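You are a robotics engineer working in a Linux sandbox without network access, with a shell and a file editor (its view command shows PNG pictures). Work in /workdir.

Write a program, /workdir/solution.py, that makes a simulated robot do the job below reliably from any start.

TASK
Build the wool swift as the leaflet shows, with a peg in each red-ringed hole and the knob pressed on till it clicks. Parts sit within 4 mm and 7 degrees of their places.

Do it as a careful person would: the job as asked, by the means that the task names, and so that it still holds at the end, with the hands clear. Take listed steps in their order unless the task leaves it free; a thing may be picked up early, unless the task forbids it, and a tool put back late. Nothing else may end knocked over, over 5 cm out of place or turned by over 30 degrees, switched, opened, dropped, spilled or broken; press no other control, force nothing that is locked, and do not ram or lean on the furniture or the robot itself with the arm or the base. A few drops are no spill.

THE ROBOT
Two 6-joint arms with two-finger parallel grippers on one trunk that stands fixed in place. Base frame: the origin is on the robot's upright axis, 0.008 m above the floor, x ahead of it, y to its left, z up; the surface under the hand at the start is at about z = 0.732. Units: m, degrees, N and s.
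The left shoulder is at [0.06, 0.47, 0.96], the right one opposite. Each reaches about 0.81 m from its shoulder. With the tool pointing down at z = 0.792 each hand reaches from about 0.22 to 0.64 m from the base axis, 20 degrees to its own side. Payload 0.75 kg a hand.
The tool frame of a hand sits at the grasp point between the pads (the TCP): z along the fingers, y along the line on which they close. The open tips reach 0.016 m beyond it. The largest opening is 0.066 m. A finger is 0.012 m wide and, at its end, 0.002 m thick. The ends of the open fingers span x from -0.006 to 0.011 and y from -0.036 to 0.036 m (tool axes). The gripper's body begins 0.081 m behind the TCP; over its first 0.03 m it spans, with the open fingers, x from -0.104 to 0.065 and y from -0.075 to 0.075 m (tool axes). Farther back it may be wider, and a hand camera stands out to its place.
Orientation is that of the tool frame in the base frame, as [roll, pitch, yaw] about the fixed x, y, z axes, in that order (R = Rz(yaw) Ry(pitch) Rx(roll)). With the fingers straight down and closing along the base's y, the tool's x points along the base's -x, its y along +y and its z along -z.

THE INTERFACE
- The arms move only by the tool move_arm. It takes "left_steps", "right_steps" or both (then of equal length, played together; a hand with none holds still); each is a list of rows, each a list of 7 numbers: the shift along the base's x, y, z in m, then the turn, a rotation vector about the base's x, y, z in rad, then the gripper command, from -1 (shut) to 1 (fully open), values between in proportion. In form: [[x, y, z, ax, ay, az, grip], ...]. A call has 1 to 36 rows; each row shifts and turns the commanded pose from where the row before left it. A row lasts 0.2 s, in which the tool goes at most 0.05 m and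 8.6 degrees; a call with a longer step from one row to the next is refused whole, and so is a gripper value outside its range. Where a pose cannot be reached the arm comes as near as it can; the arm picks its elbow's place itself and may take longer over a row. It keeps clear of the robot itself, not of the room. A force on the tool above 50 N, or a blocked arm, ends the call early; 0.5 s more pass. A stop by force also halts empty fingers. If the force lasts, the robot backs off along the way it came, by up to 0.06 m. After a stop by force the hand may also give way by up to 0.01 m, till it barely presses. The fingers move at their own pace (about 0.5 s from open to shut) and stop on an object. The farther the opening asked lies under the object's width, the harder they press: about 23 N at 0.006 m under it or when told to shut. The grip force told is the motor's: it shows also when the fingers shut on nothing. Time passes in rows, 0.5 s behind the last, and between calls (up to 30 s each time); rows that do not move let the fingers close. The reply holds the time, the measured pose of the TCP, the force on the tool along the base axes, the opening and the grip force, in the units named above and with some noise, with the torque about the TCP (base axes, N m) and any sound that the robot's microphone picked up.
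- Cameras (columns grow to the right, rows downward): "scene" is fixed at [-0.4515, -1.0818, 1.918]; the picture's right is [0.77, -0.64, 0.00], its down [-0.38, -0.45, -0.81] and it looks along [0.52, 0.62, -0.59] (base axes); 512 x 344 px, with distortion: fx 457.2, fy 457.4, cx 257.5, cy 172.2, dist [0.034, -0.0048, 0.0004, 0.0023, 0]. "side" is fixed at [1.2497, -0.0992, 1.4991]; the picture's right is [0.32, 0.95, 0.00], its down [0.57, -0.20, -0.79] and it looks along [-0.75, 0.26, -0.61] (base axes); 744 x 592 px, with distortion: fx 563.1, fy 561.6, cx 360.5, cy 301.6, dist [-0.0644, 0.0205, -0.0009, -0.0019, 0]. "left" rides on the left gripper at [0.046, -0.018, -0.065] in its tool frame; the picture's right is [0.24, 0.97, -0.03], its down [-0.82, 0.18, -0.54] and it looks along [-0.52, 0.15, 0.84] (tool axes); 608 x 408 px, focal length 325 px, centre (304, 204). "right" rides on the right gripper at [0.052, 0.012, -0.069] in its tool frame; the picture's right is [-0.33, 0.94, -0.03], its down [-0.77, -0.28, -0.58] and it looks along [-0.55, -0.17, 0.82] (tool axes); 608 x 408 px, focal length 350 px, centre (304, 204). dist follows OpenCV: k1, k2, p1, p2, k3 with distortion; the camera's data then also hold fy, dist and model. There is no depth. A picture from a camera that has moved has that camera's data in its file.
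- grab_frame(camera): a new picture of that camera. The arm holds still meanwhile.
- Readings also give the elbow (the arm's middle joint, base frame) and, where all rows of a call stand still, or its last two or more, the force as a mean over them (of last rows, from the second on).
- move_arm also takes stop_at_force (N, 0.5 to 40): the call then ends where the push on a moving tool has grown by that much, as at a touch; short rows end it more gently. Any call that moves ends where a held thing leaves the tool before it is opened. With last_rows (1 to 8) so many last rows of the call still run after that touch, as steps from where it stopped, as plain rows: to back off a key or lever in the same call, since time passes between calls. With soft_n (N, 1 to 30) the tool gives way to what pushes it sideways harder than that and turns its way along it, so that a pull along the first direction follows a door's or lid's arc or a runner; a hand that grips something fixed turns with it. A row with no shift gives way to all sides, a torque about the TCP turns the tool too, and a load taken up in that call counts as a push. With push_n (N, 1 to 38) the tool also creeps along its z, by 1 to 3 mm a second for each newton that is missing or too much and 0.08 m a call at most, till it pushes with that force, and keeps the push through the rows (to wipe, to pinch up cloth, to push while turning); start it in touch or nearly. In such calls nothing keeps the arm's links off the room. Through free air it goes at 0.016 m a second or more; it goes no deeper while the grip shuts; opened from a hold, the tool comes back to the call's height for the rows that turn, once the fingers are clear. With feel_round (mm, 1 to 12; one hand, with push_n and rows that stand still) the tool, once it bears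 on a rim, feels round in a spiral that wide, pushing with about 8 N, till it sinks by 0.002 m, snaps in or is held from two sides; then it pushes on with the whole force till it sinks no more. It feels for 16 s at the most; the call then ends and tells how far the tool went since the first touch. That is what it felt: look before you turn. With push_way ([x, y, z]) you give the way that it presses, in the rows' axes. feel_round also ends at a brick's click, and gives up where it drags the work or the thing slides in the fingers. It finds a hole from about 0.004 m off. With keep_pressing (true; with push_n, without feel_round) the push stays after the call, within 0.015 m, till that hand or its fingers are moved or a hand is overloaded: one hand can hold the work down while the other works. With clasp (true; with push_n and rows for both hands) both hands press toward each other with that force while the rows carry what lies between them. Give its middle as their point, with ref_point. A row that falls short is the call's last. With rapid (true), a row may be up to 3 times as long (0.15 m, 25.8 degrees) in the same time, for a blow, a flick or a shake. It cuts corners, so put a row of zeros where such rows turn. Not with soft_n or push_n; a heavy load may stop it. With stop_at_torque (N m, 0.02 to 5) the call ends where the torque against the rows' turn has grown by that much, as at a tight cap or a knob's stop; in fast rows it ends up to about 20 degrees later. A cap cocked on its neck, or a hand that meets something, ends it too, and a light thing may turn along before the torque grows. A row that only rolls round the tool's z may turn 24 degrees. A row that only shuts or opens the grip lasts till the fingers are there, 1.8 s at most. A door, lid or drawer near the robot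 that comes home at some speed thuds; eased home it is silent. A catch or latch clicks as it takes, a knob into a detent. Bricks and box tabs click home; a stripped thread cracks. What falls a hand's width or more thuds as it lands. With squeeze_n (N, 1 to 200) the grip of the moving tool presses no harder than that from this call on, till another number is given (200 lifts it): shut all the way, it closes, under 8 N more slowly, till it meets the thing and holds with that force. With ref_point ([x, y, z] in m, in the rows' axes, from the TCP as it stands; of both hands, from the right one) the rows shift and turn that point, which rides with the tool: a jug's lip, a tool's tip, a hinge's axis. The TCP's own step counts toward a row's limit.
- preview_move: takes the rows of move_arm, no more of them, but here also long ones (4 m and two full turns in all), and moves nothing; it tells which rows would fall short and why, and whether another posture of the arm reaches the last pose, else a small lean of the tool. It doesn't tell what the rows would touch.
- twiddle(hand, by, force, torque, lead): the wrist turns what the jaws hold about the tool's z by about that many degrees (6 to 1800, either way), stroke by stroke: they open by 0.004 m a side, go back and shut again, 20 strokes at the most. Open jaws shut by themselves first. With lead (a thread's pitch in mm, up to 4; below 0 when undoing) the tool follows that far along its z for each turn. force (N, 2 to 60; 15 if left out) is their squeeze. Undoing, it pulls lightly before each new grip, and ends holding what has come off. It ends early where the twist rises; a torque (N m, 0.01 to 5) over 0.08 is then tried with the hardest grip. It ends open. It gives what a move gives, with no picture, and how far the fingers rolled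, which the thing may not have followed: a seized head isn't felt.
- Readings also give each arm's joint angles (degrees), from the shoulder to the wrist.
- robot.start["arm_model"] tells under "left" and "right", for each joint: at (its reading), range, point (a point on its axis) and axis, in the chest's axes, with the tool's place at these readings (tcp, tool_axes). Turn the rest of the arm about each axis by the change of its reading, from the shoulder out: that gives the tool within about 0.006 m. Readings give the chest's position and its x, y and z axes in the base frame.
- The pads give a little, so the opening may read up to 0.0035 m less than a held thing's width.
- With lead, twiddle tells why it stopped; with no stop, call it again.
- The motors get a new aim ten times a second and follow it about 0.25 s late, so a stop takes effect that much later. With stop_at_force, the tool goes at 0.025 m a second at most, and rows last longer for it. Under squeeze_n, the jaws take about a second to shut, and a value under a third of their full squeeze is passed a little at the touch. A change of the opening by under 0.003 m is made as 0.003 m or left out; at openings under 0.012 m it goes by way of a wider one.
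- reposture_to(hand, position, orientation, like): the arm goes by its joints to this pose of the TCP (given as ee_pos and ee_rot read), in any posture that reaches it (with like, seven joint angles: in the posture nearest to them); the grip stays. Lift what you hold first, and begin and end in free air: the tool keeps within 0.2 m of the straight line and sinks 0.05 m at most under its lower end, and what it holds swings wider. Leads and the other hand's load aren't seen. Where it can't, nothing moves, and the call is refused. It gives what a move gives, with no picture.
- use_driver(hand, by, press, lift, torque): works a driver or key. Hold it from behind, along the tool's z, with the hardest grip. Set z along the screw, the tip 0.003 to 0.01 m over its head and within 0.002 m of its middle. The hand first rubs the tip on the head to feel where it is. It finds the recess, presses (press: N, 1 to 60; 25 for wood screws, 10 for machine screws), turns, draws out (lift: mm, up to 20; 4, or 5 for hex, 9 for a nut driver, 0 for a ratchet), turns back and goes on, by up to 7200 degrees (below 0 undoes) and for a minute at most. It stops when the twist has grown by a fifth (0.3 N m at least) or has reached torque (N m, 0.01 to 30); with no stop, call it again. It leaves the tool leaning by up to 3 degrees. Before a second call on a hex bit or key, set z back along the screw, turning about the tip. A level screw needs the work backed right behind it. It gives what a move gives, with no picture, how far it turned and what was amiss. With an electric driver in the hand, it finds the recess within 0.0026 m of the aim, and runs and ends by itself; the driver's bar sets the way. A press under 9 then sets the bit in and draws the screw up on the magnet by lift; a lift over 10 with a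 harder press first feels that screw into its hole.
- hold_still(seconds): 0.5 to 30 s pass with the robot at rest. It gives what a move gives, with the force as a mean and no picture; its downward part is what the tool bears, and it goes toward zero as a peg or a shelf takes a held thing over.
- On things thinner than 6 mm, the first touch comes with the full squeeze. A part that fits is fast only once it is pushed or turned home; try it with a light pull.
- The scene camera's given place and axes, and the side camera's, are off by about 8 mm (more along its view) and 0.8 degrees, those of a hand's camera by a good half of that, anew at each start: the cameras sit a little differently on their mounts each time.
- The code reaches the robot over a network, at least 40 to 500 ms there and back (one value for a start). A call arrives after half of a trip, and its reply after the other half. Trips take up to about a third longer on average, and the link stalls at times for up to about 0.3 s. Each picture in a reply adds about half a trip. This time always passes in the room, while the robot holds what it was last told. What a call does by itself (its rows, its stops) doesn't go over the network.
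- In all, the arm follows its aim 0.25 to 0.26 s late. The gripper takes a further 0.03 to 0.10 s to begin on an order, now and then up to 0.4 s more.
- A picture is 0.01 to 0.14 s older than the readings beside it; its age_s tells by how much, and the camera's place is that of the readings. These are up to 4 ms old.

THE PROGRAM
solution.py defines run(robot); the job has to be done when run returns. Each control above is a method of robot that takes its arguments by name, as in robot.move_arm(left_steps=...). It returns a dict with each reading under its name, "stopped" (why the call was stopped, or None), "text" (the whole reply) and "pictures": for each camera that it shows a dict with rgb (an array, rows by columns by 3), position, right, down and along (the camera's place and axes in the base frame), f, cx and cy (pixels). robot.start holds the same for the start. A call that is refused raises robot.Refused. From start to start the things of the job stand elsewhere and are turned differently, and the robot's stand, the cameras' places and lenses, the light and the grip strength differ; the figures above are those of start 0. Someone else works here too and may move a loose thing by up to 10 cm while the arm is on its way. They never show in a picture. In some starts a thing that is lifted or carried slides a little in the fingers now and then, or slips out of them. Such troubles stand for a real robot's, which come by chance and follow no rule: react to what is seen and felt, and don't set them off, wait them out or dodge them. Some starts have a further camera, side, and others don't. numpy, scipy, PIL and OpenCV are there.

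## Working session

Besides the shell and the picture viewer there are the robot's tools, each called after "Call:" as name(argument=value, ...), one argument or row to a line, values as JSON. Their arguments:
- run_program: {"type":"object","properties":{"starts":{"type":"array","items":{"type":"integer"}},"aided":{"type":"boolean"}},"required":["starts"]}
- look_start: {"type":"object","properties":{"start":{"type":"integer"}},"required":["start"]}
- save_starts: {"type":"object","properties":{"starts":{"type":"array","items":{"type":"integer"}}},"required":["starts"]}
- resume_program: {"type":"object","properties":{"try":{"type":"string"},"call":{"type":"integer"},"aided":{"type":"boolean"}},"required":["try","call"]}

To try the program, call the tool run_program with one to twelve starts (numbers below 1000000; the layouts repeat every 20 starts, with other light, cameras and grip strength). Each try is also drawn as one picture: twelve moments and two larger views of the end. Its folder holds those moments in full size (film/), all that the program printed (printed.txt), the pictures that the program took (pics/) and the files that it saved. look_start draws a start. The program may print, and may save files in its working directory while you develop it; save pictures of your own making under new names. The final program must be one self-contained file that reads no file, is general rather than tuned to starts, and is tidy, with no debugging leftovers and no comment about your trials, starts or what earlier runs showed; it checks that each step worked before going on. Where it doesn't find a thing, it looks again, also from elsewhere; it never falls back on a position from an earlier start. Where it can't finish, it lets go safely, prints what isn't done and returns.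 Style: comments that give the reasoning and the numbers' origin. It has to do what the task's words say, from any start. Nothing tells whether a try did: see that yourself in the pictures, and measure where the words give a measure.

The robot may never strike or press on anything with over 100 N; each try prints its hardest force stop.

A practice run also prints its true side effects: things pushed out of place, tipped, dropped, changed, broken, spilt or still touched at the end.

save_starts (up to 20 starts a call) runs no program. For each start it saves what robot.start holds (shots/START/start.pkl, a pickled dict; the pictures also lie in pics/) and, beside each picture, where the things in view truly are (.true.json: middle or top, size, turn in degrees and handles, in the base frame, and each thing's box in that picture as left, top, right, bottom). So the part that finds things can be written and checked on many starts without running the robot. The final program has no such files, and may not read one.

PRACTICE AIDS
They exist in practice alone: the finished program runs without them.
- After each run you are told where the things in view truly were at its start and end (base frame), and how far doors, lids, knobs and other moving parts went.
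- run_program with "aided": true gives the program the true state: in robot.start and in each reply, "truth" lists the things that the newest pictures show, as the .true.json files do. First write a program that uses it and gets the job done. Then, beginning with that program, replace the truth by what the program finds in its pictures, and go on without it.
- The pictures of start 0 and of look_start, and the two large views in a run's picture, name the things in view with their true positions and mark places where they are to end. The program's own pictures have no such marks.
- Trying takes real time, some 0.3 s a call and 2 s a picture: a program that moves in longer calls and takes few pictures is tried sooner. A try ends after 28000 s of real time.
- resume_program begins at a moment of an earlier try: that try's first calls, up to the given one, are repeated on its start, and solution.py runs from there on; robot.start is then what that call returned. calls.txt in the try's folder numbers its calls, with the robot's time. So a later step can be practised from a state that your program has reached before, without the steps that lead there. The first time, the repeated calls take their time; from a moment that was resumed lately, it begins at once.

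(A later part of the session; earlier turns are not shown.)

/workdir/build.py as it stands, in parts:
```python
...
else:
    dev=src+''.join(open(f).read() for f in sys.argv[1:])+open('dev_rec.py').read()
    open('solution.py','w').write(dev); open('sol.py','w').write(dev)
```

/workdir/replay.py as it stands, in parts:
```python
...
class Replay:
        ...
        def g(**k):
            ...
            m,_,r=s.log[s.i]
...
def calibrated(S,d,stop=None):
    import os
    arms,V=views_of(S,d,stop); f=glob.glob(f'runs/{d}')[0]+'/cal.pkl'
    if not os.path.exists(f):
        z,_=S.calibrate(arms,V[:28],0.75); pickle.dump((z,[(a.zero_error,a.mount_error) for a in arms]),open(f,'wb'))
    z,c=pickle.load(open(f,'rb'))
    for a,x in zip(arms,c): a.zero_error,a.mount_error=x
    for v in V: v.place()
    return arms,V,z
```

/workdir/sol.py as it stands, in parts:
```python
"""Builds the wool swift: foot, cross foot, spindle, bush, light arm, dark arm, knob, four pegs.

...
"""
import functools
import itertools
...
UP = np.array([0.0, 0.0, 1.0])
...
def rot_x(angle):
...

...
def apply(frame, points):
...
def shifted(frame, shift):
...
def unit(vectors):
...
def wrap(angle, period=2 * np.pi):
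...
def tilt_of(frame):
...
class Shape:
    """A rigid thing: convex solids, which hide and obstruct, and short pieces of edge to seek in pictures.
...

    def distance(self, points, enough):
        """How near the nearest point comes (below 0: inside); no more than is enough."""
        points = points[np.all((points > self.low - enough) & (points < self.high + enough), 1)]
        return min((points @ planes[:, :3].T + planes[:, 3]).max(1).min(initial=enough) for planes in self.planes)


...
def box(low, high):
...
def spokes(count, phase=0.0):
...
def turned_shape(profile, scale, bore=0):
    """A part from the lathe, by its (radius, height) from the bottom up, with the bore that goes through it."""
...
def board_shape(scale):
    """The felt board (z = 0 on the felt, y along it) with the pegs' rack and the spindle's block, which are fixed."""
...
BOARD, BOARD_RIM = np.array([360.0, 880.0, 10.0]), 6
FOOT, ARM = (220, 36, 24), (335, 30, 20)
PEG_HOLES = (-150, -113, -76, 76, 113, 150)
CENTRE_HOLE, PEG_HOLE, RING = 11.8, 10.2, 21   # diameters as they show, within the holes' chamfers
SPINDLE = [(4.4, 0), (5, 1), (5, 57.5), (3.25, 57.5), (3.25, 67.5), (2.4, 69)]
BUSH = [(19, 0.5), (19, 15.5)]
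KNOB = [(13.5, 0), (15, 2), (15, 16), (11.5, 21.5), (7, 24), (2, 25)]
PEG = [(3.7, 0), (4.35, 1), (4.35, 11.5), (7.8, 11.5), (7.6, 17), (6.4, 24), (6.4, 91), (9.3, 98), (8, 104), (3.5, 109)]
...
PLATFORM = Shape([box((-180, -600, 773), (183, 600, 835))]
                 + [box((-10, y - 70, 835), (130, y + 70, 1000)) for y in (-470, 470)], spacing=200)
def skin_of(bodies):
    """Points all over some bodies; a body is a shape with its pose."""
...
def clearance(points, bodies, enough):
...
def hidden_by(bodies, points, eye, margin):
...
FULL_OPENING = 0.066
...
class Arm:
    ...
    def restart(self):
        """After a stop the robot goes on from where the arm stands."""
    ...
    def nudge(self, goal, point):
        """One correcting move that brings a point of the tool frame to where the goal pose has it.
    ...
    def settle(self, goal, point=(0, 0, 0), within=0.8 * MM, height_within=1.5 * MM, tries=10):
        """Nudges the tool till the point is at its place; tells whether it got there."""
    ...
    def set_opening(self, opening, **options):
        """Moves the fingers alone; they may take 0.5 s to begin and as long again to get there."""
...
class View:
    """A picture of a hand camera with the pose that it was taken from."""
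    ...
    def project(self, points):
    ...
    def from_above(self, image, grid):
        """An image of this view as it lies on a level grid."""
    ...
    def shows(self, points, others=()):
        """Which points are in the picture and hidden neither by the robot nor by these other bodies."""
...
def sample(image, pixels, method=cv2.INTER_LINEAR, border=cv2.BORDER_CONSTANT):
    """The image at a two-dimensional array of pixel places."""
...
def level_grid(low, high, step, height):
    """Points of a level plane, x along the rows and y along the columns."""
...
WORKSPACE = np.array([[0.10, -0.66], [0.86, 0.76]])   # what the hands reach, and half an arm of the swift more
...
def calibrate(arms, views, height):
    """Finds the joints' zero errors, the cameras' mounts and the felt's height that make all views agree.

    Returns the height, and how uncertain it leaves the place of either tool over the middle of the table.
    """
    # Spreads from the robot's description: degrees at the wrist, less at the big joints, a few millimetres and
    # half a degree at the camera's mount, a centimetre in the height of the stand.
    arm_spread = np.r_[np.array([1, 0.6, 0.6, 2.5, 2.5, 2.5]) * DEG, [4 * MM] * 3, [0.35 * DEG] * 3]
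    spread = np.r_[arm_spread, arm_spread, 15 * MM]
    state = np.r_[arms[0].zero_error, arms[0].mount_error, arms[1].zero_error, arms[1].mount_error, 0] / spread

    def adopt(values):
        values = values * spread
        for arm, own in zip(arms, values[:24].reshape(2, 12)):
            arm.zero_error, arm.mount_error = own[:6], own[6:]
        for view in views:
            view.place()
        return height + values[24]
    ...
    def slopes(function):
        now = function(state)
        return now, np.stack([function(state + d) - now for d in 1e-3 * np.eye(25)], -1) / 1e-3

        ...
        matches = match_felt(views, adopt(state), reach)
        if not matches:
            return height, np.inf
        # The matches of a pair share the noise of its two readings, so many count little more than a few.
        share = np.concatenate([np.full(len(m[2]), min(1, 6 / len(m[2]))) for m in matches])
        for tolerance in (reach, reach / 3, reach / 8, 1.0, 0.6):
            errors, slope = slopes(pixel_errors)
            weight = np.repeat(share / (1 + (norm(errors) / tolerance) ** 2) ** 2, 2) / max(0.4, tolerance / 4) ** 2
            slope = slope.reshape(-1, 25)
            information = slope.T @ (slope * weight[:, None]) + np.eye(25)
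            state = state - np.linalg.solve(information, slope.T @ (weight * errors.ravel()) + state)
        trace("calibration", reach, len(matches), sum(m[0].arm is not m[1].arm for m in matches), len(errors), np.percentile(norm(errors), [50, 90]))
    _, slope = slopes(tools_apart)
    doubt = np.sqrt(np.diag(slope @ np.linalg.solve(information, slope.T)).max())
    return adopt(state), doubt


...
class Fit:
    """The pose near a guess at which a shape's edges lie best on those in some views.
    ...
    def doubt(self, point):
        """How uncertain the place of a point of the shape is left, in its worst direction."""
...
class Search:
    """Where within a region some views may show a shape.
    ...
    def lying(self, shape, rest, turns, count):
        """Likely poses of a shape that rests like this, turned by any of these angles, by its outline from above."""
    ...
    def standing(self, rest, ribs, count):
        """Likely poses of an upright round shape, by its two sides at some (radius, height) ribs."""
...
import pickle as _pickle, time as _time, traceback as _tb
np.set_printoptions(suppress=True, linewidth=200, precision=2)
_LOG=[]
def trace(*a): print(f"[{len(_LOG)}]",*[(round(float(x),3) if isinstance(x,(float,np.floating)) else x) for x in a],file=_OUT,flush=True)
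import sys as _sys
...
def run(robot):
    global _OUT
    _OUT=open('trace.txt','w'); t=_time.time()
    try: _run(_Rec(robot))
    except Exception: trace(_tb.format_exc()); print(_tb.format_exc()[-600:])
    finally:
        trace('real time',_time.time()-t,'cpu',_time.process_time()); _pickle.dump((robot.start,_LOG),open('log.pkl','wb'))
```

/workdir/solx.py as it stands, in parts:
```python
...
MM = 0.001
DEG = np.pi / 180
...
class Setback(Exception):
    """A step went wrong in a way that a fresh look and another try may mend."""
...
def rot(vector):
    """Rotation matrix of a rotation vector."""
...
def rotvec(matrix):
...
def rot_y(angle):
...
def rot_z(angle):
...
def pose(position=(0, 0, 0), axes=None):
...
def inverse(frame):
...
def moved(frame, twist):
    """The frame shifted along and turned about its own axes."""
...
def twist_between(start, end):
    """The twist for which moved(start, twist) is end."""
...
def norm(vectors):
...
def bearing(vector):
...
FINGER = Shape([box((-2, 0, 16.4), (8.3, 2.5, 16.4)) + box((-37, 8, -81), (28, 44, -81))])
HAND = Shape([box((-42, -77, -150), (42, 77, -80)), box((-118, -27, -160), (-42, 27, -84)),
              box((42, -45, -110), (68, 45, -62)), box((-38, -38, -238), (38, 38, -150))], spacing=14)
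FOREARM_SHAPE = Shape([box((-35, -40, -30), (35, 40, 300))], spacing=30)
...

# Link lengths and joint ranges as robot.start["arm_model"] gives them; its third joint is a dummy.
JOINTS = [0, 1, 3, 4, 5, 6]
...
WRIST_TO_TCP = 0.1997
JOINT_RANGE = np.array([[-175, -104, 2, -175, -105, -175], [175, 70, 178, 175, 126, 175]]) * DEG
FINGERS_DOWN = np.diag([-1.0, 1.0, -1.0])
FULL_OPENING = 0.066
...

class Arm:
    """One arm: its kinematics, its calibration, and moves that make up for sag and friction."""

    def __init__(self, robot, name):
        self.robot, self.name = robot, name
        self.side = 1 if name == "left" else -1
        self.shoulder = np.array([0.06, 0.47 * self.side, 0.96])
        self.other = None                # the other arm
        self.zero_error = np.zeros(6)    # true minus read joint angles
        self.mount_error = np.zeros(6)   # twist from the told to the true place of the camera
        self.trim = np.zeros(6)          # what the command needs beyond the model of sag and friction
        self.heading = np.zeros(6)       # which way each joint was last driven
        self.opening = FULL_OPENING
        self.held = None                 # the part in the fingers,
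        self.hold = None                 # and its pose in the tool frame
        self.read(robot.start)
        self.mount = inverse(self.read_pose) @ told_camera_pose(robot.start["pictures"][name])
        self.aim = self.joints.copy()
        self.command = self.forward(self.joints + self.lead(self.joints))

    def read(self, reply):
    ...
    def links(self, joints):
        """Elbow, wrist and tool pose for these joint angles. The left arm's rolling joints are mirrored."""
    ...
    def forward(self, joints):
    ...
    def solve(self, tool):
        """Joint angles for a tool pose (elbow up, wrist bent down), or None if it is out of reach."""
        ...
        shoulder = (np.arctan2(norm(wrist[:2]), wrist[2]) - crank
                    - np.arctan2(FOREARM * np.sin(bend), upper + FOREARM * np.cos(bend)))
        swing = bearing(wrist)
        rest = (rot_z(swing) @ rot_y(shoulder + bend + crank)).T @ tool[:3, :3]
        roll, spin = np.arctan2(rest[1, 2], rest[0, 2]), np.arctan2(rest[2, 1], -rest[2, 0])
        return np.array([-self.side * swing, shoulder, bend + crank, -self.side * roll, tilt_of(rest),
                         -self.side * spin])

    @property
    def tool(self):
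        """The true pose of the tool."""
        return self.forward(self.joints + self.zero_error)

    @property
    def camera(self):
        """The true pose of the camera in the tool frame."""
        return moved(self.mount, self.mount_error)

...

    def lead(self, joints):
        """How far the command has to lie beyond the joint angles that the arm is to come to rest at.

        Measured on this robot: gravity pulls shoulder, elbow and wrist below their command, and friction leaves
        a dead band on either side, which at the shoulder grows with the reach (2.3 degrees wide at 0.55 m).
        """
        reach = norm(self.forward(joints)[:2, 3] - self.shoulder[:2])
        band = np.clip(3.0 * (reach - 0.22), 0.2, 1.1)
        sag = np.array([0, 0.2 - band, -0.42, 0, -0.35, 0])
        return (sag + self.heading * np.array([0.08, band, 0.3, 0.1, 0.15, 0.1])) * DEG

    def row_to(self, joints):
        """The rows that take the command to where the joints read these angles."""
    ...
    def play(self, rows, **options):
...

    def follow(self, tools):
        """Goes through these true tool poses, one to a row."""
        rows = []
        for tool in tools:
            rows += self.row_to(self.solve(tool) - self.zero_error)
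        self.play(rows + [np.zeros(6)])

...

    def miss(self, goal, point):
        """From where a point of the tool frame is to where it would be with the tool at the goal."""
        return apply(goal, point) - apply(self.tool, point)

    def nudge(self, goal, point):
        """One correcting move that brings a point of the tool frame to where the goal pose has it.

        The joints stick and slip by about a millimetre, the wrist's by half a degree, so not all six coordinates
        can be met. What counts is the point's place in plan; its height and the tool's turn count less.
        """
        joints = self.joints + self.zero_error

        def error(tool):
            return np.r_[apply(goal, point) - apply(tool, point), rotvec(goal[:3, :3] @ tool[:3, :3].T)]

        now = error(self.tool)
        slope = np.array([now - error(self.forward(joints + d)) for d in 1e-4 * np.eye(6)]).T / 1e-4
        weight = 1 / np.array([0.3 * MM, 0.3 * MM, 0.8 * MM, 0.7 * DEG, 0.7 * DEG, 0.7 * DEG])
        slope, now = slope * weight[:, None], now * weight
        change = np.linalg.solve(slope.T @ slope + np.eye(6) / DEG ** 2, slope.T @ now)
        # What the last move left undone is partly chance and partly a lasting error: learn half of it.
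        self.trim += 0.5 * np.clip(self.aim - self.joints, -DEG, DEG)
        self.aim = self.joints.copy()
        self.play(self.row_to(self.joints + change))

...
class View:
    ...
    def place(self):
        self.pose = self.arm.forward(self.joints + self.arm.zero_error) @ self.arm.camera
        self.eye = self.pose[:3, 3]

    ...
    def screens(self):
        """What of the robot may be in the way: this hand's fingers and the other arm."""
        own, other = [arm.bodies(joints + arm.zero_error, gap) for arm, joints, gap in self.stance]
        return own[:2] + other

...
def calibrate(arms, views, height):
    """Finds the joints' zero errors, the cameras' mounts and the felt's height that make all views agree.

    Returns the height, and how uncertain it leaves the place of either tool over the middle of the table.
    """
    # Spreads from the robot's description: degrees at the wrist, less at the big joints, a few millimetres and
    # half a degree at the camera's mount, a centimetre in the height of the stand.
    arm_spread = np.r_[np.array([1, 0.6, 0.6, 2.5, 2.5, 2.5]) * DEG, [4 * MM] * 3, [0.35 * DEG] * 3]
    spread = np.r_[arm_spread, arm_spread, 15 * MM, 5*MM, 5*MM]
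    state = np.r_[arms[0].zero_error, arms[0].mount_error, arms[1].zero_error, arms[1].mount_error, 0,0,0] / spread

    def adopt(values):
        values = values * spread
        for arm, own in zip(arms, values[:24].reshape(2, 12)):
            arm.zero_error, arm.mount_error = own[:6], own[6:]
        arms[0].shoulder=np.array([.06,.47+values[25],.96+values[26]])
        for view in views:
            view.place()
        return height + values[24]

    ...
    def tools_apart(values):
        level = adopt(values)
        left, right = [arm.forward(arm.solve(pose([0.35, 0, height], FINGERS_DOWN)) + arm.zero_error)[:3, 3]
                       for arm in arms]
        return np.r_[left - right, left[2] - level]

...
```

```bash
cd /workdir && export OMP_NUM_THREADS=1
python - <<'E'
s=open('src/20_arm.py').read()
s=s.replace('''JOINT_RANGE = np.array([[-175, -104, 2, -175, -105, -175], [175, 70, 178, 175, 126, 175]]) * DEG
''','''# The part of the joints' ranges that keeps off a straight elbow and a straight wrist, and the part that is easy.
USABLE = np.array([[-120, -70, 28, -130, 10, -172], [120, 67, 168, 130, 122, 172]]) * DEG
EASY = np.array([[-80, -30, 70, -40, 35, -90], [80, 52, 140, 40, 100, 90]]) * DEG
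''').replace("# Link lengths and joint ranges as","# Link lengths as")
s=s.replace('''        self.zero_error = np.zeros(6)    # true minus read joint angles
        self.mount_error = np.zeros(6)   # twist from the told to the true place of the camera
''','')
s=s.replace('''        self.aim = self.joints.copy()
        self.command = self.forward(self.joints + self.lead(self.joints))
''','''        self.set_errors(np.zeros(17))
        self.aim = self.joints.copy()
        self.command = self.forward(self.joints + self.lead(self.joints))

    def set_errors(self, errors):
        """Takes on a calibration: six joint zeros, the camera's twist on its mount, the base's shift and tilt."""
        self.errors, self.zero_error = errors, errors[:6]
        self.camera = moved(self.mount, errors[6:12])
        self.base = moved(pose(self.shoulder), np.r_[errors[12:], 0]) @ pose(-self.shoulder)
''')
a=s.index("    @property\n    def tool(self)"); b=s.index("    def lead(self")
s=s[:a]+'''    def tool_at(self, joints):
        """The true pose of the tool when the joints read these angles."""
        return self.base @ self.forward(joints + self.zero_error)

    @property
    def tool(self):
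        return self.tool_at(self.joints)

    def joints_for(self, tool):
        """What the joints read with the tool at a true pose, or None if that is beyond their usable ranges."""
        joints = self.solve(inverse(self.base) @ tool)
        if joints is None:
            return None
        joints -= self.zero_error
        return joints if np.all((joints > USABLE[0]) & (joints < USABLE[1])) else None

    def strain(self, tool):
        """How awkward a tool pose is: 0 if easy, infinite if it leaves a joint no room for corrections."""
        joints = self.joints_for(tool)
        if joints is None:
            return np.inf
        excess = np.maximum(((joints - EASY) / (USABLE - EASY)).max(0), 0)
        return excess @ excess if excess.max() < 0.85 else np.inf

    def bodies(self, joints, opening):
        """Both fingers, the hand and the forearm."""
        elbow, wrist, tool = self.links(joints + self.zero_error)
        tool = self.base @ tool
        finger = pose([0, opening / 2, 0])
        forearm = rot_z(bearing(wrist - self.shoulder)) @ rot_y(joints[1] + joints[2])
        return [(FINGER, tool @ finger), (FINGER, tool @ np.diag([1, -1, 1, 1]) @ finger), (HAND, tool),
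                (FOREARM_SHAPE, pose(elbow, forearm))]

    def laden(self, joints):
        """The arm's bodies with what it holds."""
        load = [(self.held.shape, self.tool_at(joints) @ self.hold)] if self.held else []
        return self.bodies(joints, max(self.gap, self.opening)) + load

'''+s[b:]
a=s.index("    def follow(self"); b=s.index("    def miss(self")
s=s[:a]+'''    def follow(self, *ways):
        """Goes along ways of joint angles, one set to a row. The arm lags by a row, so it waits at the corners."""
        rows = []
        for way in filter(len, ways):
            rows += [row for joints in way for row in self.row_to(joints)] + [np.zeros(6)]
        self.play(rows)

    def line(self, start, end, step=0.02):
        """The straight way between two true tool poses, slow near its ends, or None if it leaves the reach."""
        twist = twist_between(start, end)
        shares = eased(max(norm(twist[:3]) / step, norm(twist[3:]) / (6 * DEG)), 0.7)
        way = [self.joints_for(moved(start, twist * share)) for share in shares]
        return None if any(joints is None for joints in way) else way

    def swing(self, start, end, step=0.035):
        """The way between two sets of joint angles when all joints turn evenly."""
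        tools = [self.forward(joints) for joints in np.linspace(start, end, 7)]
        twists = np.array([twist_between(a, b) for a, b in zip(tools, tools[1:])])
        shares = eased(6 * max(norm(twists[:, :3]).max() / step, norm(twists[:, 3:]).max() / (6.5 * DEG)), 0.25)
        return [start + (end - start) * share for share in shares]

    def glide(self, goal, step=0.012):
        way = self.line(self.tool_at(self.aim), goal, step)
        if way is None:
            raise Setback(f"the {self.name} arm cannot reach there")
        self.follow(way)

'''+s[b:]
s=s.replace('''        joints = self.joints + self.zero_error

        def error''','''        def error''').replace("error(self.forward(joints + d))","error(self.tool_at(self.joints + d))")
s=s.replace('''class Arm:''','''def eased(rows, gentleness):
    """The shares of a way that are done after each of at least so many rows, starting and ending slowly."""
    share = np.linspace(0, 1, int(np.ceil(rows - 0.01)) + 1)[1:]
    return share - gentleness * np.sin(2 * np.pi * share) / (2 * np.pi)


class Arm:''')
open('src/20_arm.py','w').write(s)
s=open('src/30_view.py').read()
s=s.replace("self.arm.forward(self.joints + self.arm.zero_error)","self.arm.tool_at(self.joints)").replace("arm.bodies(joints + arm.zero_error, gap)","arm.bodies(joints, gap)")
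open('src/30_view.py','w').write(s)
s=open('src/35_calib.py').read()
s=s.replace("the joints' zero errors, the cameras' mounts and the felt's height","the errors of both arms and the felt's height")
s=s.replace("half a degree at the camera's mount, a centimetre","half a degree at the camera's mount and the arm's base, a centimetre")
s=s.replace("[4 * MM] * 3, [0.35 * DEG] * 3]","[4 * MM] * 3, [0.35 * DEG] * 3,\n                       [4 * MM] * 3, [0.25 * DEG] * 2]")
s=s.replace("np.r_[arms[0].zero_error, arms[0].mount_error, arms[1].zero_error, arms[1].mount_error, 0] / spread","np.r_[arms[0].errors, arms[1].errors, 0] / spread\n    unknowns = np.eye(len(state))")
s=s.replace("values[:24].reshape(2, 12)","values[:-1].reshape(2, -1)").replace("arm.zero_error, arm.mount_error = own[:6], own[6:]","arm.set_errors(own)").replace("values[24]","values[-1]")
s=s.replace('''[arm.forward(arm.solve(pose([0.35, 0, height], FINGERS_DOWN)) + arm.zero_error)[:3, 3]
                       for arm in arms]''','''[arm.tool_at(arm.solve(pose([0.35, 0, height], FINGERS_DOWN)))[:3, 3] for arm in arms]''')
s=s.replace("1e-3 * np.eye(25)","1e-3 * unknowns").replace("+ np.eye(25)","+ unknowns").replace("reshape(-1, 25)","reshape(-1, len(state))")
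open('src/35_calib.py','w').write(s)
s=open('replay.py').read()
s=s.replace("[(a.zero_error,a.mount_error) for a in arms]","[a.errors for a in arms]").replace("a.zero_error,a.mount_error=x","a.set_errors(x)")
open('replay.py','w').write(s)
E
rm runs/*/cal.pkl solx.py; python build.py exp2.py; cat > t9.py <<'E'
import sol as S,numpy as np
from replay import *
X=[];Y=[]
for r in ('005_start23','005_start25','005_start36','005_start37'):
  R=Replay(r)
  for h in('left','right'):
    a=S.Arm(R,h); c=S.pose(a.command[:3,3],a.command[:3,:3]); x=[];y=[]
    for n,k,rep in R.log:
        if n!='move_arm' or h+'_steps' not in k: continue
        for row in k[h+'_steps']: c=S.pose(c[:3,3]+row[:3],S.rot(row[3:6])@c[:3,:3])
        a.read(rep); T=a.forward(a.joints)
        J=np.array([np.r_[(U:=a.forward(a.joints+d))[:3,3]-T[:3,3],S.rotvec(U[:3,:3]@T[:3,:3].T)] for d in 1e-4*np.eye(6)])/1e-4
        if len(k[h+'_steps'])<=2: x.append(a.solve(c)-a.joints); y.append(J@np.r_[rep[h+'_contact_force'],rep[h+'_torque']])
    X+=list(np.diff(x,axis=0));Y+=list(np.diff(y,axis=0))
X=np.array(X);Y=np.array(Y)
for j in range(6): print(j,X[:,j]@Y[:,j]/(X[:,j]@X[:,j]),Y[:,j]@Y[:,j]/(X[:,j]@Y[:,j]),np.corrcoef(X[:,j],Y[:,j])[0,1])
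E
python t9.py; (python f1.py 005_start25; python f1.py 005_start23;python f1.py 005_start29; python f1.py 006_start0 )> o1 & (python f1.py 005_start36; python f1.py 005_start37;python f1.py 005_start38) > o2; wait; head -16 o1
```

```text
0 -52.48680606416366 -2589.2985625898173 -0.14235901844717147
1 -86.79644244192833 -225.98403853400015 -0.618985379165242
2 -97.61234656826996 -2545.500595290675 -0.1946247543261399
3 -3.4323141101674493 -413.67952376542854 -0.0910554776150423
4 -96.34862812859164 -674.622861754159 -0.378493518814537
5 -2.203739925274414 -94.80087560093749 -0.1524388404113538
[0] calibration 45 96 12 1545 [0.25 0.49]
[0] calibration 45 152 53 3091 [0.22 0.44]
[0] calibration 25 152 53 3097 [0.22 0.44]
[0] calibration 5 152 53 3097 [0.22 0.44]
swift foot        [ 4.52 -7.58  0.31] [ 0.57 -0.03 -0.88] g 1.0005 sup 0.69 n 1688 doubt 0.12 t 0.47
cross foot        [ 6.96 -7.4   0.89] [ 1.25 -0.07 -0.67] g 0.9991 sup 0.67 n 772 doubt 0.18 t 0.24
steel spindle     [ 2.22 -6.91  0.4 ] [ 0.26  0.01 -0.01] g 0.9979 sup 0.45 n 293 doubt 0.40 t 0.12
nylon bush        [ 2.78 -7.75  0.2 ] [ 1.72  0.29 -0.04] g 1.0023 sup 0.56 n 667 doubt 0.18 t 0.20
swift arm         [ 8.34 -7.14  0.  ] [-1.13  0.14 -0.3 ] g 0.9990 sup 0.56 n 1328 doubt 0.26 t 0.30
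swift arm         [ 8.24 -6.96  0.51] [-1.36  0.11 -0.16] g 0.9987 sup 0.50 n 1158 doubt 0.27 t 0.27
skein peg         [ 1.95 -8.76  2.08] [-0.29  0.16 -0.15] g 0.9931 sup 0.64 n 743 doubt 0.18 t 0.22
skein peg         [ 2.08 -9.35  2.06] [ 0.33 -0.05 -0.15] g 0.9909 sup 0.66 n 704 doubt 0.20 t 0.21
skein peg         [ 0.59 -8.12  1.93] [ 0.09 -0.05 -0.11] g 0.9959 sup 0.60 n 613 doubt 0.21 t 0.20
skein peg         [ 1.76 -8.55  2.27] [0.14 0.16 0.02] g 0.9942 sup 0.64 n 508 doubt 0.24 t 0.17
red knob          [ 2.81 -7.24  1.41] [-1.32 -0.32  0.07] g 0.9874 sup 0.72 n 349 doubt 0.23 t 0.13
green work board  [ 4.78 -7.28 -0.23] [-0.17  0.09 -0.94] g 1.0008 sup 0.59 n 1944 doubt 0.14 t 0.50
```

```bash
cd /workdir && export OMP_NUM_THREADS=1 && cat > src/50_part.py <<'E'
# ---------------------------------------------------------------- the kit

PAD = np.array([2.5, 0, 7]) * MM   # the middle of the fingers' pads in the tool frame


def grip_at(point, lean, bite=0.0):
    """The tool's pose in a part's frame: pads at a point, leaning about the line on which they close."""
    return pose(point, rot_y(-lean) @ FINGERS_DOWN) @ pose(-PAD - bite * UP)


def levelled(frame):
    return pose(frame[:3, 3], rot_z(bearing(frame[:3, 1]) - np.pi / 2))


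class Part:
    """A part of the kit. Its frame has z up as it sits in the swift, from the middle of its underside."""

    def __init__(self, name, shape, width):
        self.name, self.shape = name, shape
        self.width = width                   # between the fingers
        self.height = shape.high[2]
        self.pose = None
        self.mounted = False

    @property
    def body(self):
        return self.shape, self.pose

    @property
    def middle(self):
        return apply(self.pose, self.shape.middle)


class Bar(Part):
    """A foot or an arm."""

    turns = (0, np.pi)                       # the turns about its z that leave it the same
    plays = (18 * MM, 12 * MM, 7 * MM)       # how much wider than it the fingers may open, if there is room

    def __init__(self, name, size, notch_up, scale, holes=()):
        self.make_shape = functools.partial(bar_shape, size, notch_up, scale, holes)
        super().__init__(name, self.make_shape(), size[1] * scale * MM)

    def grips(self):
        """Costs and grips: as near the middle as the crossing bar lets the fingers be."""
        for beside, side, lean in itertools.product((16, 26, 45), (-1, 1), range(-40, 41, 10)):
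            point = [side * (self.width / 2 + beside * MM), 0, self.height / 2 + 4 * MM]
            yield (beside / 30) ** 2 + (lean / 45) ** 2, grip_at(point, lean * DEG)

    def candidates(self, search, level, count, fallen):
        turns = np.arange(0, np.pi, 4.5 * MM / self.shape.high[0])
        return search.lying(self.shape, pose(level * UP), turns, count)

    def tidied(self, frame):
        return frame

    def may_look(self, colour):
        """Wood is warm in colour or burnt out to white, never green."""
        red, green, blue = colour
        return red > 0.97 * green and red > blue


class Round(Part):
    """The spindle, the bush, the knob or a peg."""

    turns = np.arange(0, 360, 15) * DEG
    plays = (20 * MM, 14 * MM)

    def __init__(self, name, profile, scale, grip_heights, may_look, bore=0):
        self.profile, self.grip_heights = np.array(profile) * scale * MM, np.array(grip_heights) * MM
        self.may_look, self.reversible = may_look, bore > 0
        super().__init__(name, turned_shape(profile, scale, bore), 2 * self.radius_at(self.grip_heights[0]))

    def radius_at(self, height):
        return np.interp(height, self.profile[:, 1], self.profile[:, 0])

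    def grips(self):
        """Costs and grips. A little lean shows the part's tip to the camera; a rod that lies takes fingertips."""
        bites = (0, 5, 8.5) if tilt_of(self.pose) > 45 * DEG else (0,)
        for (rank, height), bite, lean in itertools.product(enumerate(self.grip_heights), bites, range(-60, 61, 10)):
            yield 0.2 * rank + 0.2 * bite + ((lean - 15) / 45) ** 2, grip_at(height * UP, lean * DEG, bite * MM)

    def candidates(self, search, level, count, fallen):
        if self.reversible:
            found = search.lying(self.shape, pose(level * UP), [0], count)
        else:
            ribs = [(self.radius_at(z), z) for z in self.height * np.array([0.38, 0.5, 0.62, 0.78, 0.92])]
            found = search.standing(pose(level * UP), ribs[:5 if self.height > 2 * self.width else 3], count)
        if fallen:
            rest = pose((level + self.width / 2) * UP, rot_y(np.pi / 2)) @ pose(-self.shape.middle)
            found += search.lying(self.shape, rest, np.arange(0, 2 * np.pi, 7 * MM / self.height), count)
        return found

    def tidied(self, frame):
        """The same pose with y level, as the grips need it, and a bush the right way up."""
        if self.reversible and frame[2, 2] < 0:
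            frame = frame @ pose(self.height * UP, rot_x(np.pi))
        return frame @ pose(axes=rot_z(bearing(frame[2, :2])))


def is_red(colour):
    return colour[0] > 1.7 * max(colour[1:])


def is_pale(colour):
    return min(colour) > 0.6 * max(colour)


def is_yellowish(colour):
    red, green, blue = colour
    return red > 1.1 * blue and 0.58 * red < green < 1.03 * red


E
cat > src/60_bench.py <<'E'
# ---------------------------------------------------------------- the bench: what is where, and getting about

# Poses for the first look round, varied so that every joint's error shows. The TCP's x, its y to the arm's own
# side, its height over the table, then the lean outward, the lean sideways and the spin in degrees.
SURVEY = [(0.33, 0.30, 0.30, -20, 0, 0), (0.24, 0.33, 0.22, -15, 10, 60), (0.42, 0.35, 0.26, -25, -10, 80),
          (0.50, 0.33, 0.22, -15, 0, 10), (0.52, 0.28, 0.26, 5, 10, -70), (0.40, 0.24, 0.20, -15, -12, -50),
          (0.27, 0.16, 0.24, -15, 0, 30), (0.42, 0.12, 0.27, 0, 12, 70), (0.33, 0.03, 0.22, -5, 0, 10),
          (0.38, -0.03, 0.17, 25, 0, 45), (0.44, 0.02, 0.19, 25, -10, -40), (0.46, 0.06, 0.18, 20, 5, 110),
          (0.36, 0.02, 0.17, 10, 10, -85), (0.45, 0.05, 0.18, 30, 0, 0)]
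REST = (0.32, 0.38, 0.24, -5, 0, 0)
TABLE_HEIGHT = 0.75   # roughly, as described; the felt's own height comes from the calibration
SEEN = 0.27           # the support from which a part counts as seen: right fits get 0.35 to 0.75, wrong ones 0.1


def survey_pose(arm, x, y, height, lean, side_lean, spin):
    place = np.array([x, y * arm.side, TABLE_HEIGHT + height])
    axes = rot_z(bearing(place - arm.shoulder)) @ rot_y(-lean * DEG) @ rot_x(arm.side * side_lean * DEG)
    return pose(place, axes @ rot_z(arm.side * spin * DEG) @ FINGERS_DOWN)


def cheapest(options, further_cost=lambda option: 0):
    """The cheapest of (cost, option) pairs. The further cost is slow, so it is asked only where it can matter."""
    least, best = np.inf, None
    for cost, option in sorted(options, key=lambda pair: pair[0]):
        if cost >= least:
            break
        cost += further_cost(option)
        if cost < least:
            least, best = cost, option
    return least, best


def spreads(shift, rise, roll, turn):
    """What a Fit lets a resting part do, from mm and degrees."""
    return [shift * MM, shift * MM, rise * MM, roll * DEG, min(roll, turn) * DEG, turn * DEG, 0]


class Bench:
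    """The robot's knowledge of the board and the parts, and its ways of looking and moving among them."""

    def __init__(self, robot):
        self.arms = left, right = Arm(robot, "left"), Arm(robot, "right")
        left.other, right.other = right, left
        self.parts = []
        self.level = TABLE_HEIGHT                # of the felt
        self.board, self.scale = None, 1.0
        self.ground, self.fixtures, self.clutter = [], [(PLATFORM, np.eye(4))], []

    # ---- moving

    def bodies(self, without=None):
        """All that stands on the ground."""
        absent = [without] + [arm.held for arm in self.arms]
        return self.fixtures + [part.body for part in self.parts if part.pose is not None and part not in absent]

    def travel(self, arm, goal, rise=0.0):
        """Takes the tool to a pose: up by at least the rise, across as low as is safe, and down."""
        obstacles = self.bodies() + self.ground
        other_arm = arm.other.laden(arm.other.joints)

        def is_free(joints, room):
            points = skin_of(arm.laden(joints))
            return clearance(points, obstacles, room) >= room and clearance(points, other_arm, 0.025) >= 0.025

        def climbs(start, least):
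            for height in least + np.array([0, 0.02, 0.04, 0.07, 0.10, 0.14, 0.18]):
                way = arm.line(start, shifted(start, height * UP))
                if way is not None and is_free((way or [arm.joints_for(start)])[-1], 0.02):
                    yield height, [arm.joints_for(start)] + way

        def blocked(route):
            up, down = route
            return 0 if all(is_free(joints, 0.018) for joints in arm.swing(up[-1], down[-1], 0.02)) else np.inf

        pairs = itertools.product(climbs(arm.tool_at(arm.aim), rise), climbs(goal, 0))
        height, route = cheapest([(a + b, (up, down)) for (a, up), (b, down) in pairs], blocked)
        if route is None:
            raise Setback(f"the {arm.name} arm has no free way")
        up, down = route
        arm.follow(up[1:], arm.swing(up[-1], down[-1]), down[-2::-1])

    def park(self, arm):
        rest = survey_pose(arm, *REST)
        if norm(arm.miss(rest, PAD)) > 0.04:
            self.travel(arm, rest)

    # ---- looking

    def look(self, points, earlier=(), arms=None, distance=0.16, keep_off=()):
        """A new view of some points, from another side than the earlier views and with little in the way."""
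        centre = points.mean(0)
        points = points[::len(points) // 60 + 1]
        sights = [unit(centre - view.eye) for view in earlier]
        options = []
        for arm in arms or [arm for arm in self.arms if not arm.held]:
            camera, radial = arm.camera, bearing(centre - arm.shoulder)
            for turn, lean, side_lean in itertools.product(range(-90, 91, 30), (-20, -5, 10, 25, 40), (-20, 0, 20)):
                axes = rot_z(radial + turn * DEG) @ rot_y(-lean * DEG) @ rot_x(side_lean * DEG) @ FINGERS_DOWN
                # The fingers fill the picture's lower corners, so aim with its middle or its upper half.
                for row, farther in itertools.product((-0.3, -0.05), (1, 1.45)):
                    sight = axes @ camera[:3, :3] @ unit(np.array([0, row, 1]))
                    tool = pose(centre - sight * distance * farther - axes @ camera[:3, 3], axes)
                    sameness = sum(np.exp((sight @ other - 1) / 0.2) for other in sights)
                    options.append((arm.strain(tool) + 3 * sameness + farther + (sight[2] + 0.7) ** 2 * 4
                                    + norm(arm.miss(tool, PAD)), (arm, tool)))

        def hindrance(option):
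            arm, tool = option
            own = arm.bodies(arm.joints_for(tool), FULL_OPENING)
            busy = arm.other.bodies(arm.other.joints, arm.other.gap) if arm.other.held else []
            load = arm.other.laden(arm.other.joints) if busy else []
            skin = skin_of(own)
            if clearance(skin, self.bodies() + self.ground + self.clutter + load + list(keep_off), 0.035) < 0.035:
                return np.inf
            eye = tool @ arm.camera
            local = apply(inverse(eye), points)
            outside = np.any(abs(local[:, :2]) > local[:, 2:] * [0.8, 0.55], 1)
            return 4 * np.mean(outside | hidden_by(own[:2] + busy + self.fixtures[:1], points, eye[:3, 3], 2 * MM))

        cost, choice = cheapest(options, hindrance)
        if choice is None:
            raise Setback("there is no place to look from")
        arm, tool = choice
        arm.opening = FULL_OPENING
        self.make_way(arm, tool)
        self.travel(arm, tool)
        return View(arm)

    def make_way(self, arm, goal):
        """Parks the other arm if it is idle and near this one's way."""
        other = arm.other
        way = np.linspace(arm.joints, arm.joints_for(goal), 5)
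        points = np.concatenate([skin_of(arm.laden(joints)) for joints in way])
        if not other.held and clearance(points, other.laden(other.joints), 0.06) < 0.06:
            self.park(other)

    def look_at(self, part, earlier=(), arms=None):
        distance = 0.14 + 0.25 * norm(part.shape.high - part.shape.low)
        return self.look(apply(part.pose, part.shape.skin), earlier, arms, distance)

    def fit(self, part, guess, views, spread):
        heading = guess[:3, 0] if tilt_of(guess) < 45 * DEG or isinstance(part, Bar) else guess[:3, 2]
        pivot = pose(apply(guess, part.shape.middle), rot_z(bearing(heading)))
        loads = [arm.laden(arm.joints)[-1] for arm in self.arms if arm.held]
        return Fit(part.shape, guess, pivot, spread, views, self.bodies(part) + loads)

    def refit(self, part, views, spread=spreads(4, 2, 2, 3)):
        """Corrects a part's pose by these views; tells whether they show it near where it was thought to be."""
        fit = self.fit(part, part.pose, views, spread)
        trace("refit", part.name, "support", fit.support, "moved", (apply(fit.pose, part.shape.middle) - part.middle) / MM, "tilt", tilt_of(fit.pose) / DEG, "doubt", fit.doubt(part.shape.middle) / MM, show=(views, part.shape, fit.pose))
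        if fit.support > SEEN:
            part.pose = part.tidied(fit.pose)
        return fit.support > SEEN

    def colour_of(self, shape, frame, views, others):
        """The colour of what the views show at a shape's upper half."""
        points = apply(frame, shape.middle + 0.7 * (shape.skin - shape.middle))
        points = points[points[:, 2] >= np.percentile(points[:, 2], 65)]
        seen = [(view, points[view.shows(points, others)]) for view in views]
        colours = [sample(view.rgb, view.project(spots)[None])[0] for view, spots in seen if len(spots)]
        return np.median(np.concatenate(colours), 0) if colours else np.zeros(3)

    # ---- finding

    def find(self, parts, search, levels, fallen=False):
        """Gives poses to as many of some like parts as a search shows at these levels; tells whether to all."""
        part = parts[0]
        for each in parts:
            each.pose = None
        fits = []
        for level in levels:
            for score, guess in part.candidates(search, level, len(parts) + 6, fallen):
                if self.is_vacant(part, guess, 0.5):
                    fit = self.fit(part, guess, search.views, spreads(3, 3, 6, 2))
                    colour = self.colour_of(part.shape, fit.pose, search.views, self.bodies())
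                    trace("   candidate", part.name, guess[:3, 3].round(3), "score", score, "support", fit.support, "tilt", tilt_of(fit.pose) / DEG, colour, part.may_look(colour)) if fit.support > 0.15 else 0
                    if fit.support > SEEN and part.may_look(colour):
                        fits.append(fit)
        for each in parts:
            _, best = cheapest((-fit.support, fit) for fit in fits if self.is_vacant(each, fit.pose, 0.1))
            if best is None:
                return False
            each.pose = each.tidied(best.pose)
            trace("found", each.name, each.middle.round(3), "support", best.support, "tilt", tilt_of(each.pose) / DEG)
        return True

    def is_vacant(self, part, frame, share):
        """Whether no more than a share of the part would be inside other things at this pose."""
        points = apply(frame, part.shape.middle + 0.8 * (part.shape.skin - part.shape.middle))
        inside = [shape.contains(apply(inverse(at), points)) for shape, at in self.bodies(part)[len(self.fixtures):]]
        return not inside or np.any(inside, 0).mean() <= share

    def seek(self, part):
        """Finds a part that is not where it was: first round about there, then all over the board and beside it."""
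        last, part.pose = part.pose, None
        levels = [self.level, self.level - BOARD[2] * self.scale * MM]
        everywhere = [apply(self.board, [x, y, 0]) for x, ys in ((-0.09, (-0.42, 0.48)), (0.11, (0.48, -0.42)))
                      for y in np.linspace(*ys, 7)]
        rounds = [everywhere] if last is None else [apply(last, part.shape.middle) + 0.08 * spokes(5), everywhere]
        views = []
        for spots in rounds:
            spots = np.c_[np.array(spots)[:, :2], np.full(len(spots), self.level)]
            for spot in spots:
                with contextlib.suppress(Setback):
                    views.append(self.look(spot + 0.08 * spokes(12), views[-2:], distance=0.27))
            search = Search(views, spots.min(0)[:2] - 0.2, spots.max(0)[:2] + 0.2)
            if self.find([part], search, levels, fallen=True):
                return
        raise Setback(f"the {part.name} is nowhere to be seen")

    def survey(self):
        """Looks round with both hands, calibrates them, finds the board, and returns the views."""
        def visit(arm, *where):
            arm.follow(arm.swing(arm.aim, arm.solve(survey_pose(arm, *where))))

        for arm in self.arms:
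            visit(arm, *SURVEY[0])
        views = []
        for ahead in (0.0, 0.05):
            for arm in self.arms:
                for x, *rest in SURVEY:
                    visit(arm, x + ahead, *rest)
                    views.append(View(arm))
                visit(arm, *REST)
            self.level, doubt = calibrate(self.arms, views, TABLE_HEIGHT)
            trace("level", self.level, "doubt", doubt / MM)
            if doubt < 0.5 * MM:
                self.find_board(views)
                return views
        raise Setback("the arms could not be calibrated on the felt")

    def find_board(self, views):
        """The board's pose and the kit's scale: roughly from where the views are green, then by the edges."""
        grid = level_grid(*WORKSPACE, 3 * MM, self.level)
        green, seen = np.sum([[view.from_above(image, grid) * (norm(grid - view.eye) < 0.6)
                               for image in (view.felt() * view.unscreened, view.unscreened)] for view in views], 0)
        share = ((green - 0.5 * seen) / (seen + 1)).astype(np.float32)
        options = []
        for turn, scale in itertools.product(np.arange(-20, 21) * DEG, np.arange(0.9, 1.03, 0.02)):
            rows, columns = (BOARD[:2] - 2 * BOARD_RIM) * scale / 3
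            middle = grid.mean((0, 1))
            turned = (grid - middle) @ rot_z(turn).T + middle
            upright = sample(share, (turned - grid[0, 0])[..., 1::-1] / (3 * MM))
            score = cv2.boxFilter(upright, -1, (round(columns), round(rows)), normalize=False,
                                  borderType=cv2.BORDER_CONSTANT)
            options.append((-score.max(), (pose(turned.reshape(-1, 3)[score.argmax()], rot_z(turn)), scale)))
        self.board, self.scale = cheapest(options)[1]
        for _ in range(2):
            fit = Fit(board_shape(self.scale), self.board, self.board, [6 * MM, 8 * MM, 0, 0, 0, DEG, 0.015], views)
            trace("board", fit.pose[:3, 3], bearing(fit.pose[:3, 0]) / DEG, self.scale * fit.growth, "support", fit.support, fit.state)
            self.board, self.scale = fit.pose, self.scale * fit.growth
        if fit.support < SEEN:
            raise Setback("the board is not to be seen")
        half, thickness = BOARD[:2] / 2, BOARD[2]
        slabs = [box((*-half, -thickness), (*half, 0)), box((-400, -900, -50), (900, 900, -thickness))]
        self.ground = [(Shape(slabs, scale=self.scale, spacing=500), self.board)]
        self.fixtures.append((board_shape(self.scale), self.board))
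        # What lies beyond the board is not the kit's and is not looked into: looks keep well above it.
        beyond = box((half[0] + 30, -900, 0), (900, 900, 120))
        self.clutter = [(Shape([beyond], scale=self.scale, spacing=500), self.board)]


E
cat > src/70_build.py <<'E'
# ---------------------------------------------------------------- building

ARMS_TO_FEET = 40 * DEG   # the light arm's turn against the light foot in the leaflet's view from above
HOVER = 14 * MM           # how far over its first touch a part is looked at


class Seat:
    """Where a part is to go: its pose there, how far above that it first touches, and what it goes onto."""

    def __init__(self, frame, depth=0.0, bases=(), mouth=None):
        self.pose, self.depth, self.bases = frame, depth, bases
        self.slant = np.zeros(3) if mouth is None else (mouth - frame[:3, 3]) * [1, 1, 0] / depth

    def at(self, height):
        """The part's pose at this height on its way in."""
        return shifted(self.pose, height * UP + self.slant * np.clip(height, 0, self.depth))


class Builder(Bench):
    """Puts the swift together."""

    def take_stock(self):
        views = self.survey()
        scale = self.scale
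        self.foot, self.cross_foot = Bar("foot", FOOT, True, scale), Bar("cross foot", FOOT, False, scale)
        self.light_arm = Bar("light arm", ARM, True, scale, PEG_HOLES)
        self.dark_arm = Bar("dark arm", ARM, False, scale, PEG_HOLES)
        self.spindle = Round("spindle", SPINDLE, scale, [44], is_pale)
        self.bush = Round("bush", BUSH, scale, [13.5], is_pale, bore=CENTRE_HOLE)
        self.knob = Round("knob", KNOB, scale, [15], is_red)
        self.pegs = [Round(f"peg {number}", PEG, scale, [50, 62, 74], is_yellowish) for number in (1, 2, 3, 4)]
        self.parts = [self.foot, self.cross_foot, self.spindle, self.bush, self.light_arm, self.dark_arm, self.knob,
                      *self.pegs]
        middle = self.board[:2, 3]
        search = Search(views, middle - [0.28, 0.58], middle + [0.32, 0.62])
        felt, table = self.level, self.level - BOARD[2] * scale * MM
        # The plainest things first, so that their edges are not taken for a smaller thing's.
        for alike in ([self.dark_arm, self.light_arm], [self.cross_foot, self.foot], self.pegs, [self.knob],
                      [self.bush], [self.spindle]):
            self.find(alike, search, [felt, table], fallen=True)
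            for part in alike:
                if part.pose is None:
                    self.seek(part)
        for light, dark in ((self.foot, self.cross_foot), (self.light_arm, self.dark_arm)):
            dark.pose, light.pose = sorted((light.pose, dark.pose),
                                           key=lambda frame: self.colour_of(dark.shape, frame, views, ())[1])
        self.rings = [ring for bar in (self.light_arm, self.dark_arm) for ring in self.find_rings(bar, views)]

    def find_rings(self, bar, views):
        """The red-ringed holes of an arm, one in each half, as (arm, place along it)."""
        def redness(x):
            points = apply(bar.pose, ([x, 0, ARM[2]] + 0.41 * RING * spokes(16)) * self.scale * MM)
            seen = [(view, points[view.shows(points)]) for view in views]
            tones = [sample(view.tones, view.project(spots)[None])[0] for view, spots in seen if len(spots)]
            return np.median(np.concatenate(tones) @ [0, 1, -1]) if tones else -np.inf

        place = abs(max(PEG_HOLES, key=redness))
        trace("rings", bar.name, place, [round(redness(x)) if np.isfinite(redness(x)) else None for x in PEG_HOLES])
        bar.shape = bar.make_shape((-place, place))
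        return [(bar, side * place * self.scale * MM) for side in (-1, 1)]

    # ---- where things go

    def choose_site(self):
        """A pose for the foot at which the swift stands clear of the other parts and both hands reach all of it.

        Best is midway between the shoulders, just clear of the robot's stand, with each foot pointing at a shoulder.
        """
        def crowding(site):
            crossed = [site, site @ pose(axes=rot_z(np.pi / 2))]
            feet = np.concatenate([apply(frame, self.foot.shape.skin[::3]) for frame in crossed])
            if np.any(abs(apply(inverse(self.board), feet)[:, :2]) > BOARD[:2] * self.scale * MM / 2):
                return np.inf
            raised = pose((self.foot.height + self.bush.height) * UP, rot_z(ARMS_TO_FEET))
            arms = np.concatenate([apply(frame @ raised, self.light_arm.shape.skin[::3]) for frame in crossed])
            late = self.fixtures + [part.body for part in (self.knob, *self.pegs)]
            rooms = np.array([clearance(feet, self.bodies(self.foot), 0.06), clearance(arms, late, 0.06)])
            return np.sum((0.06 / rooms - 1) ** 2) if rooms.min() > 0.01 else np.inf

        options = []
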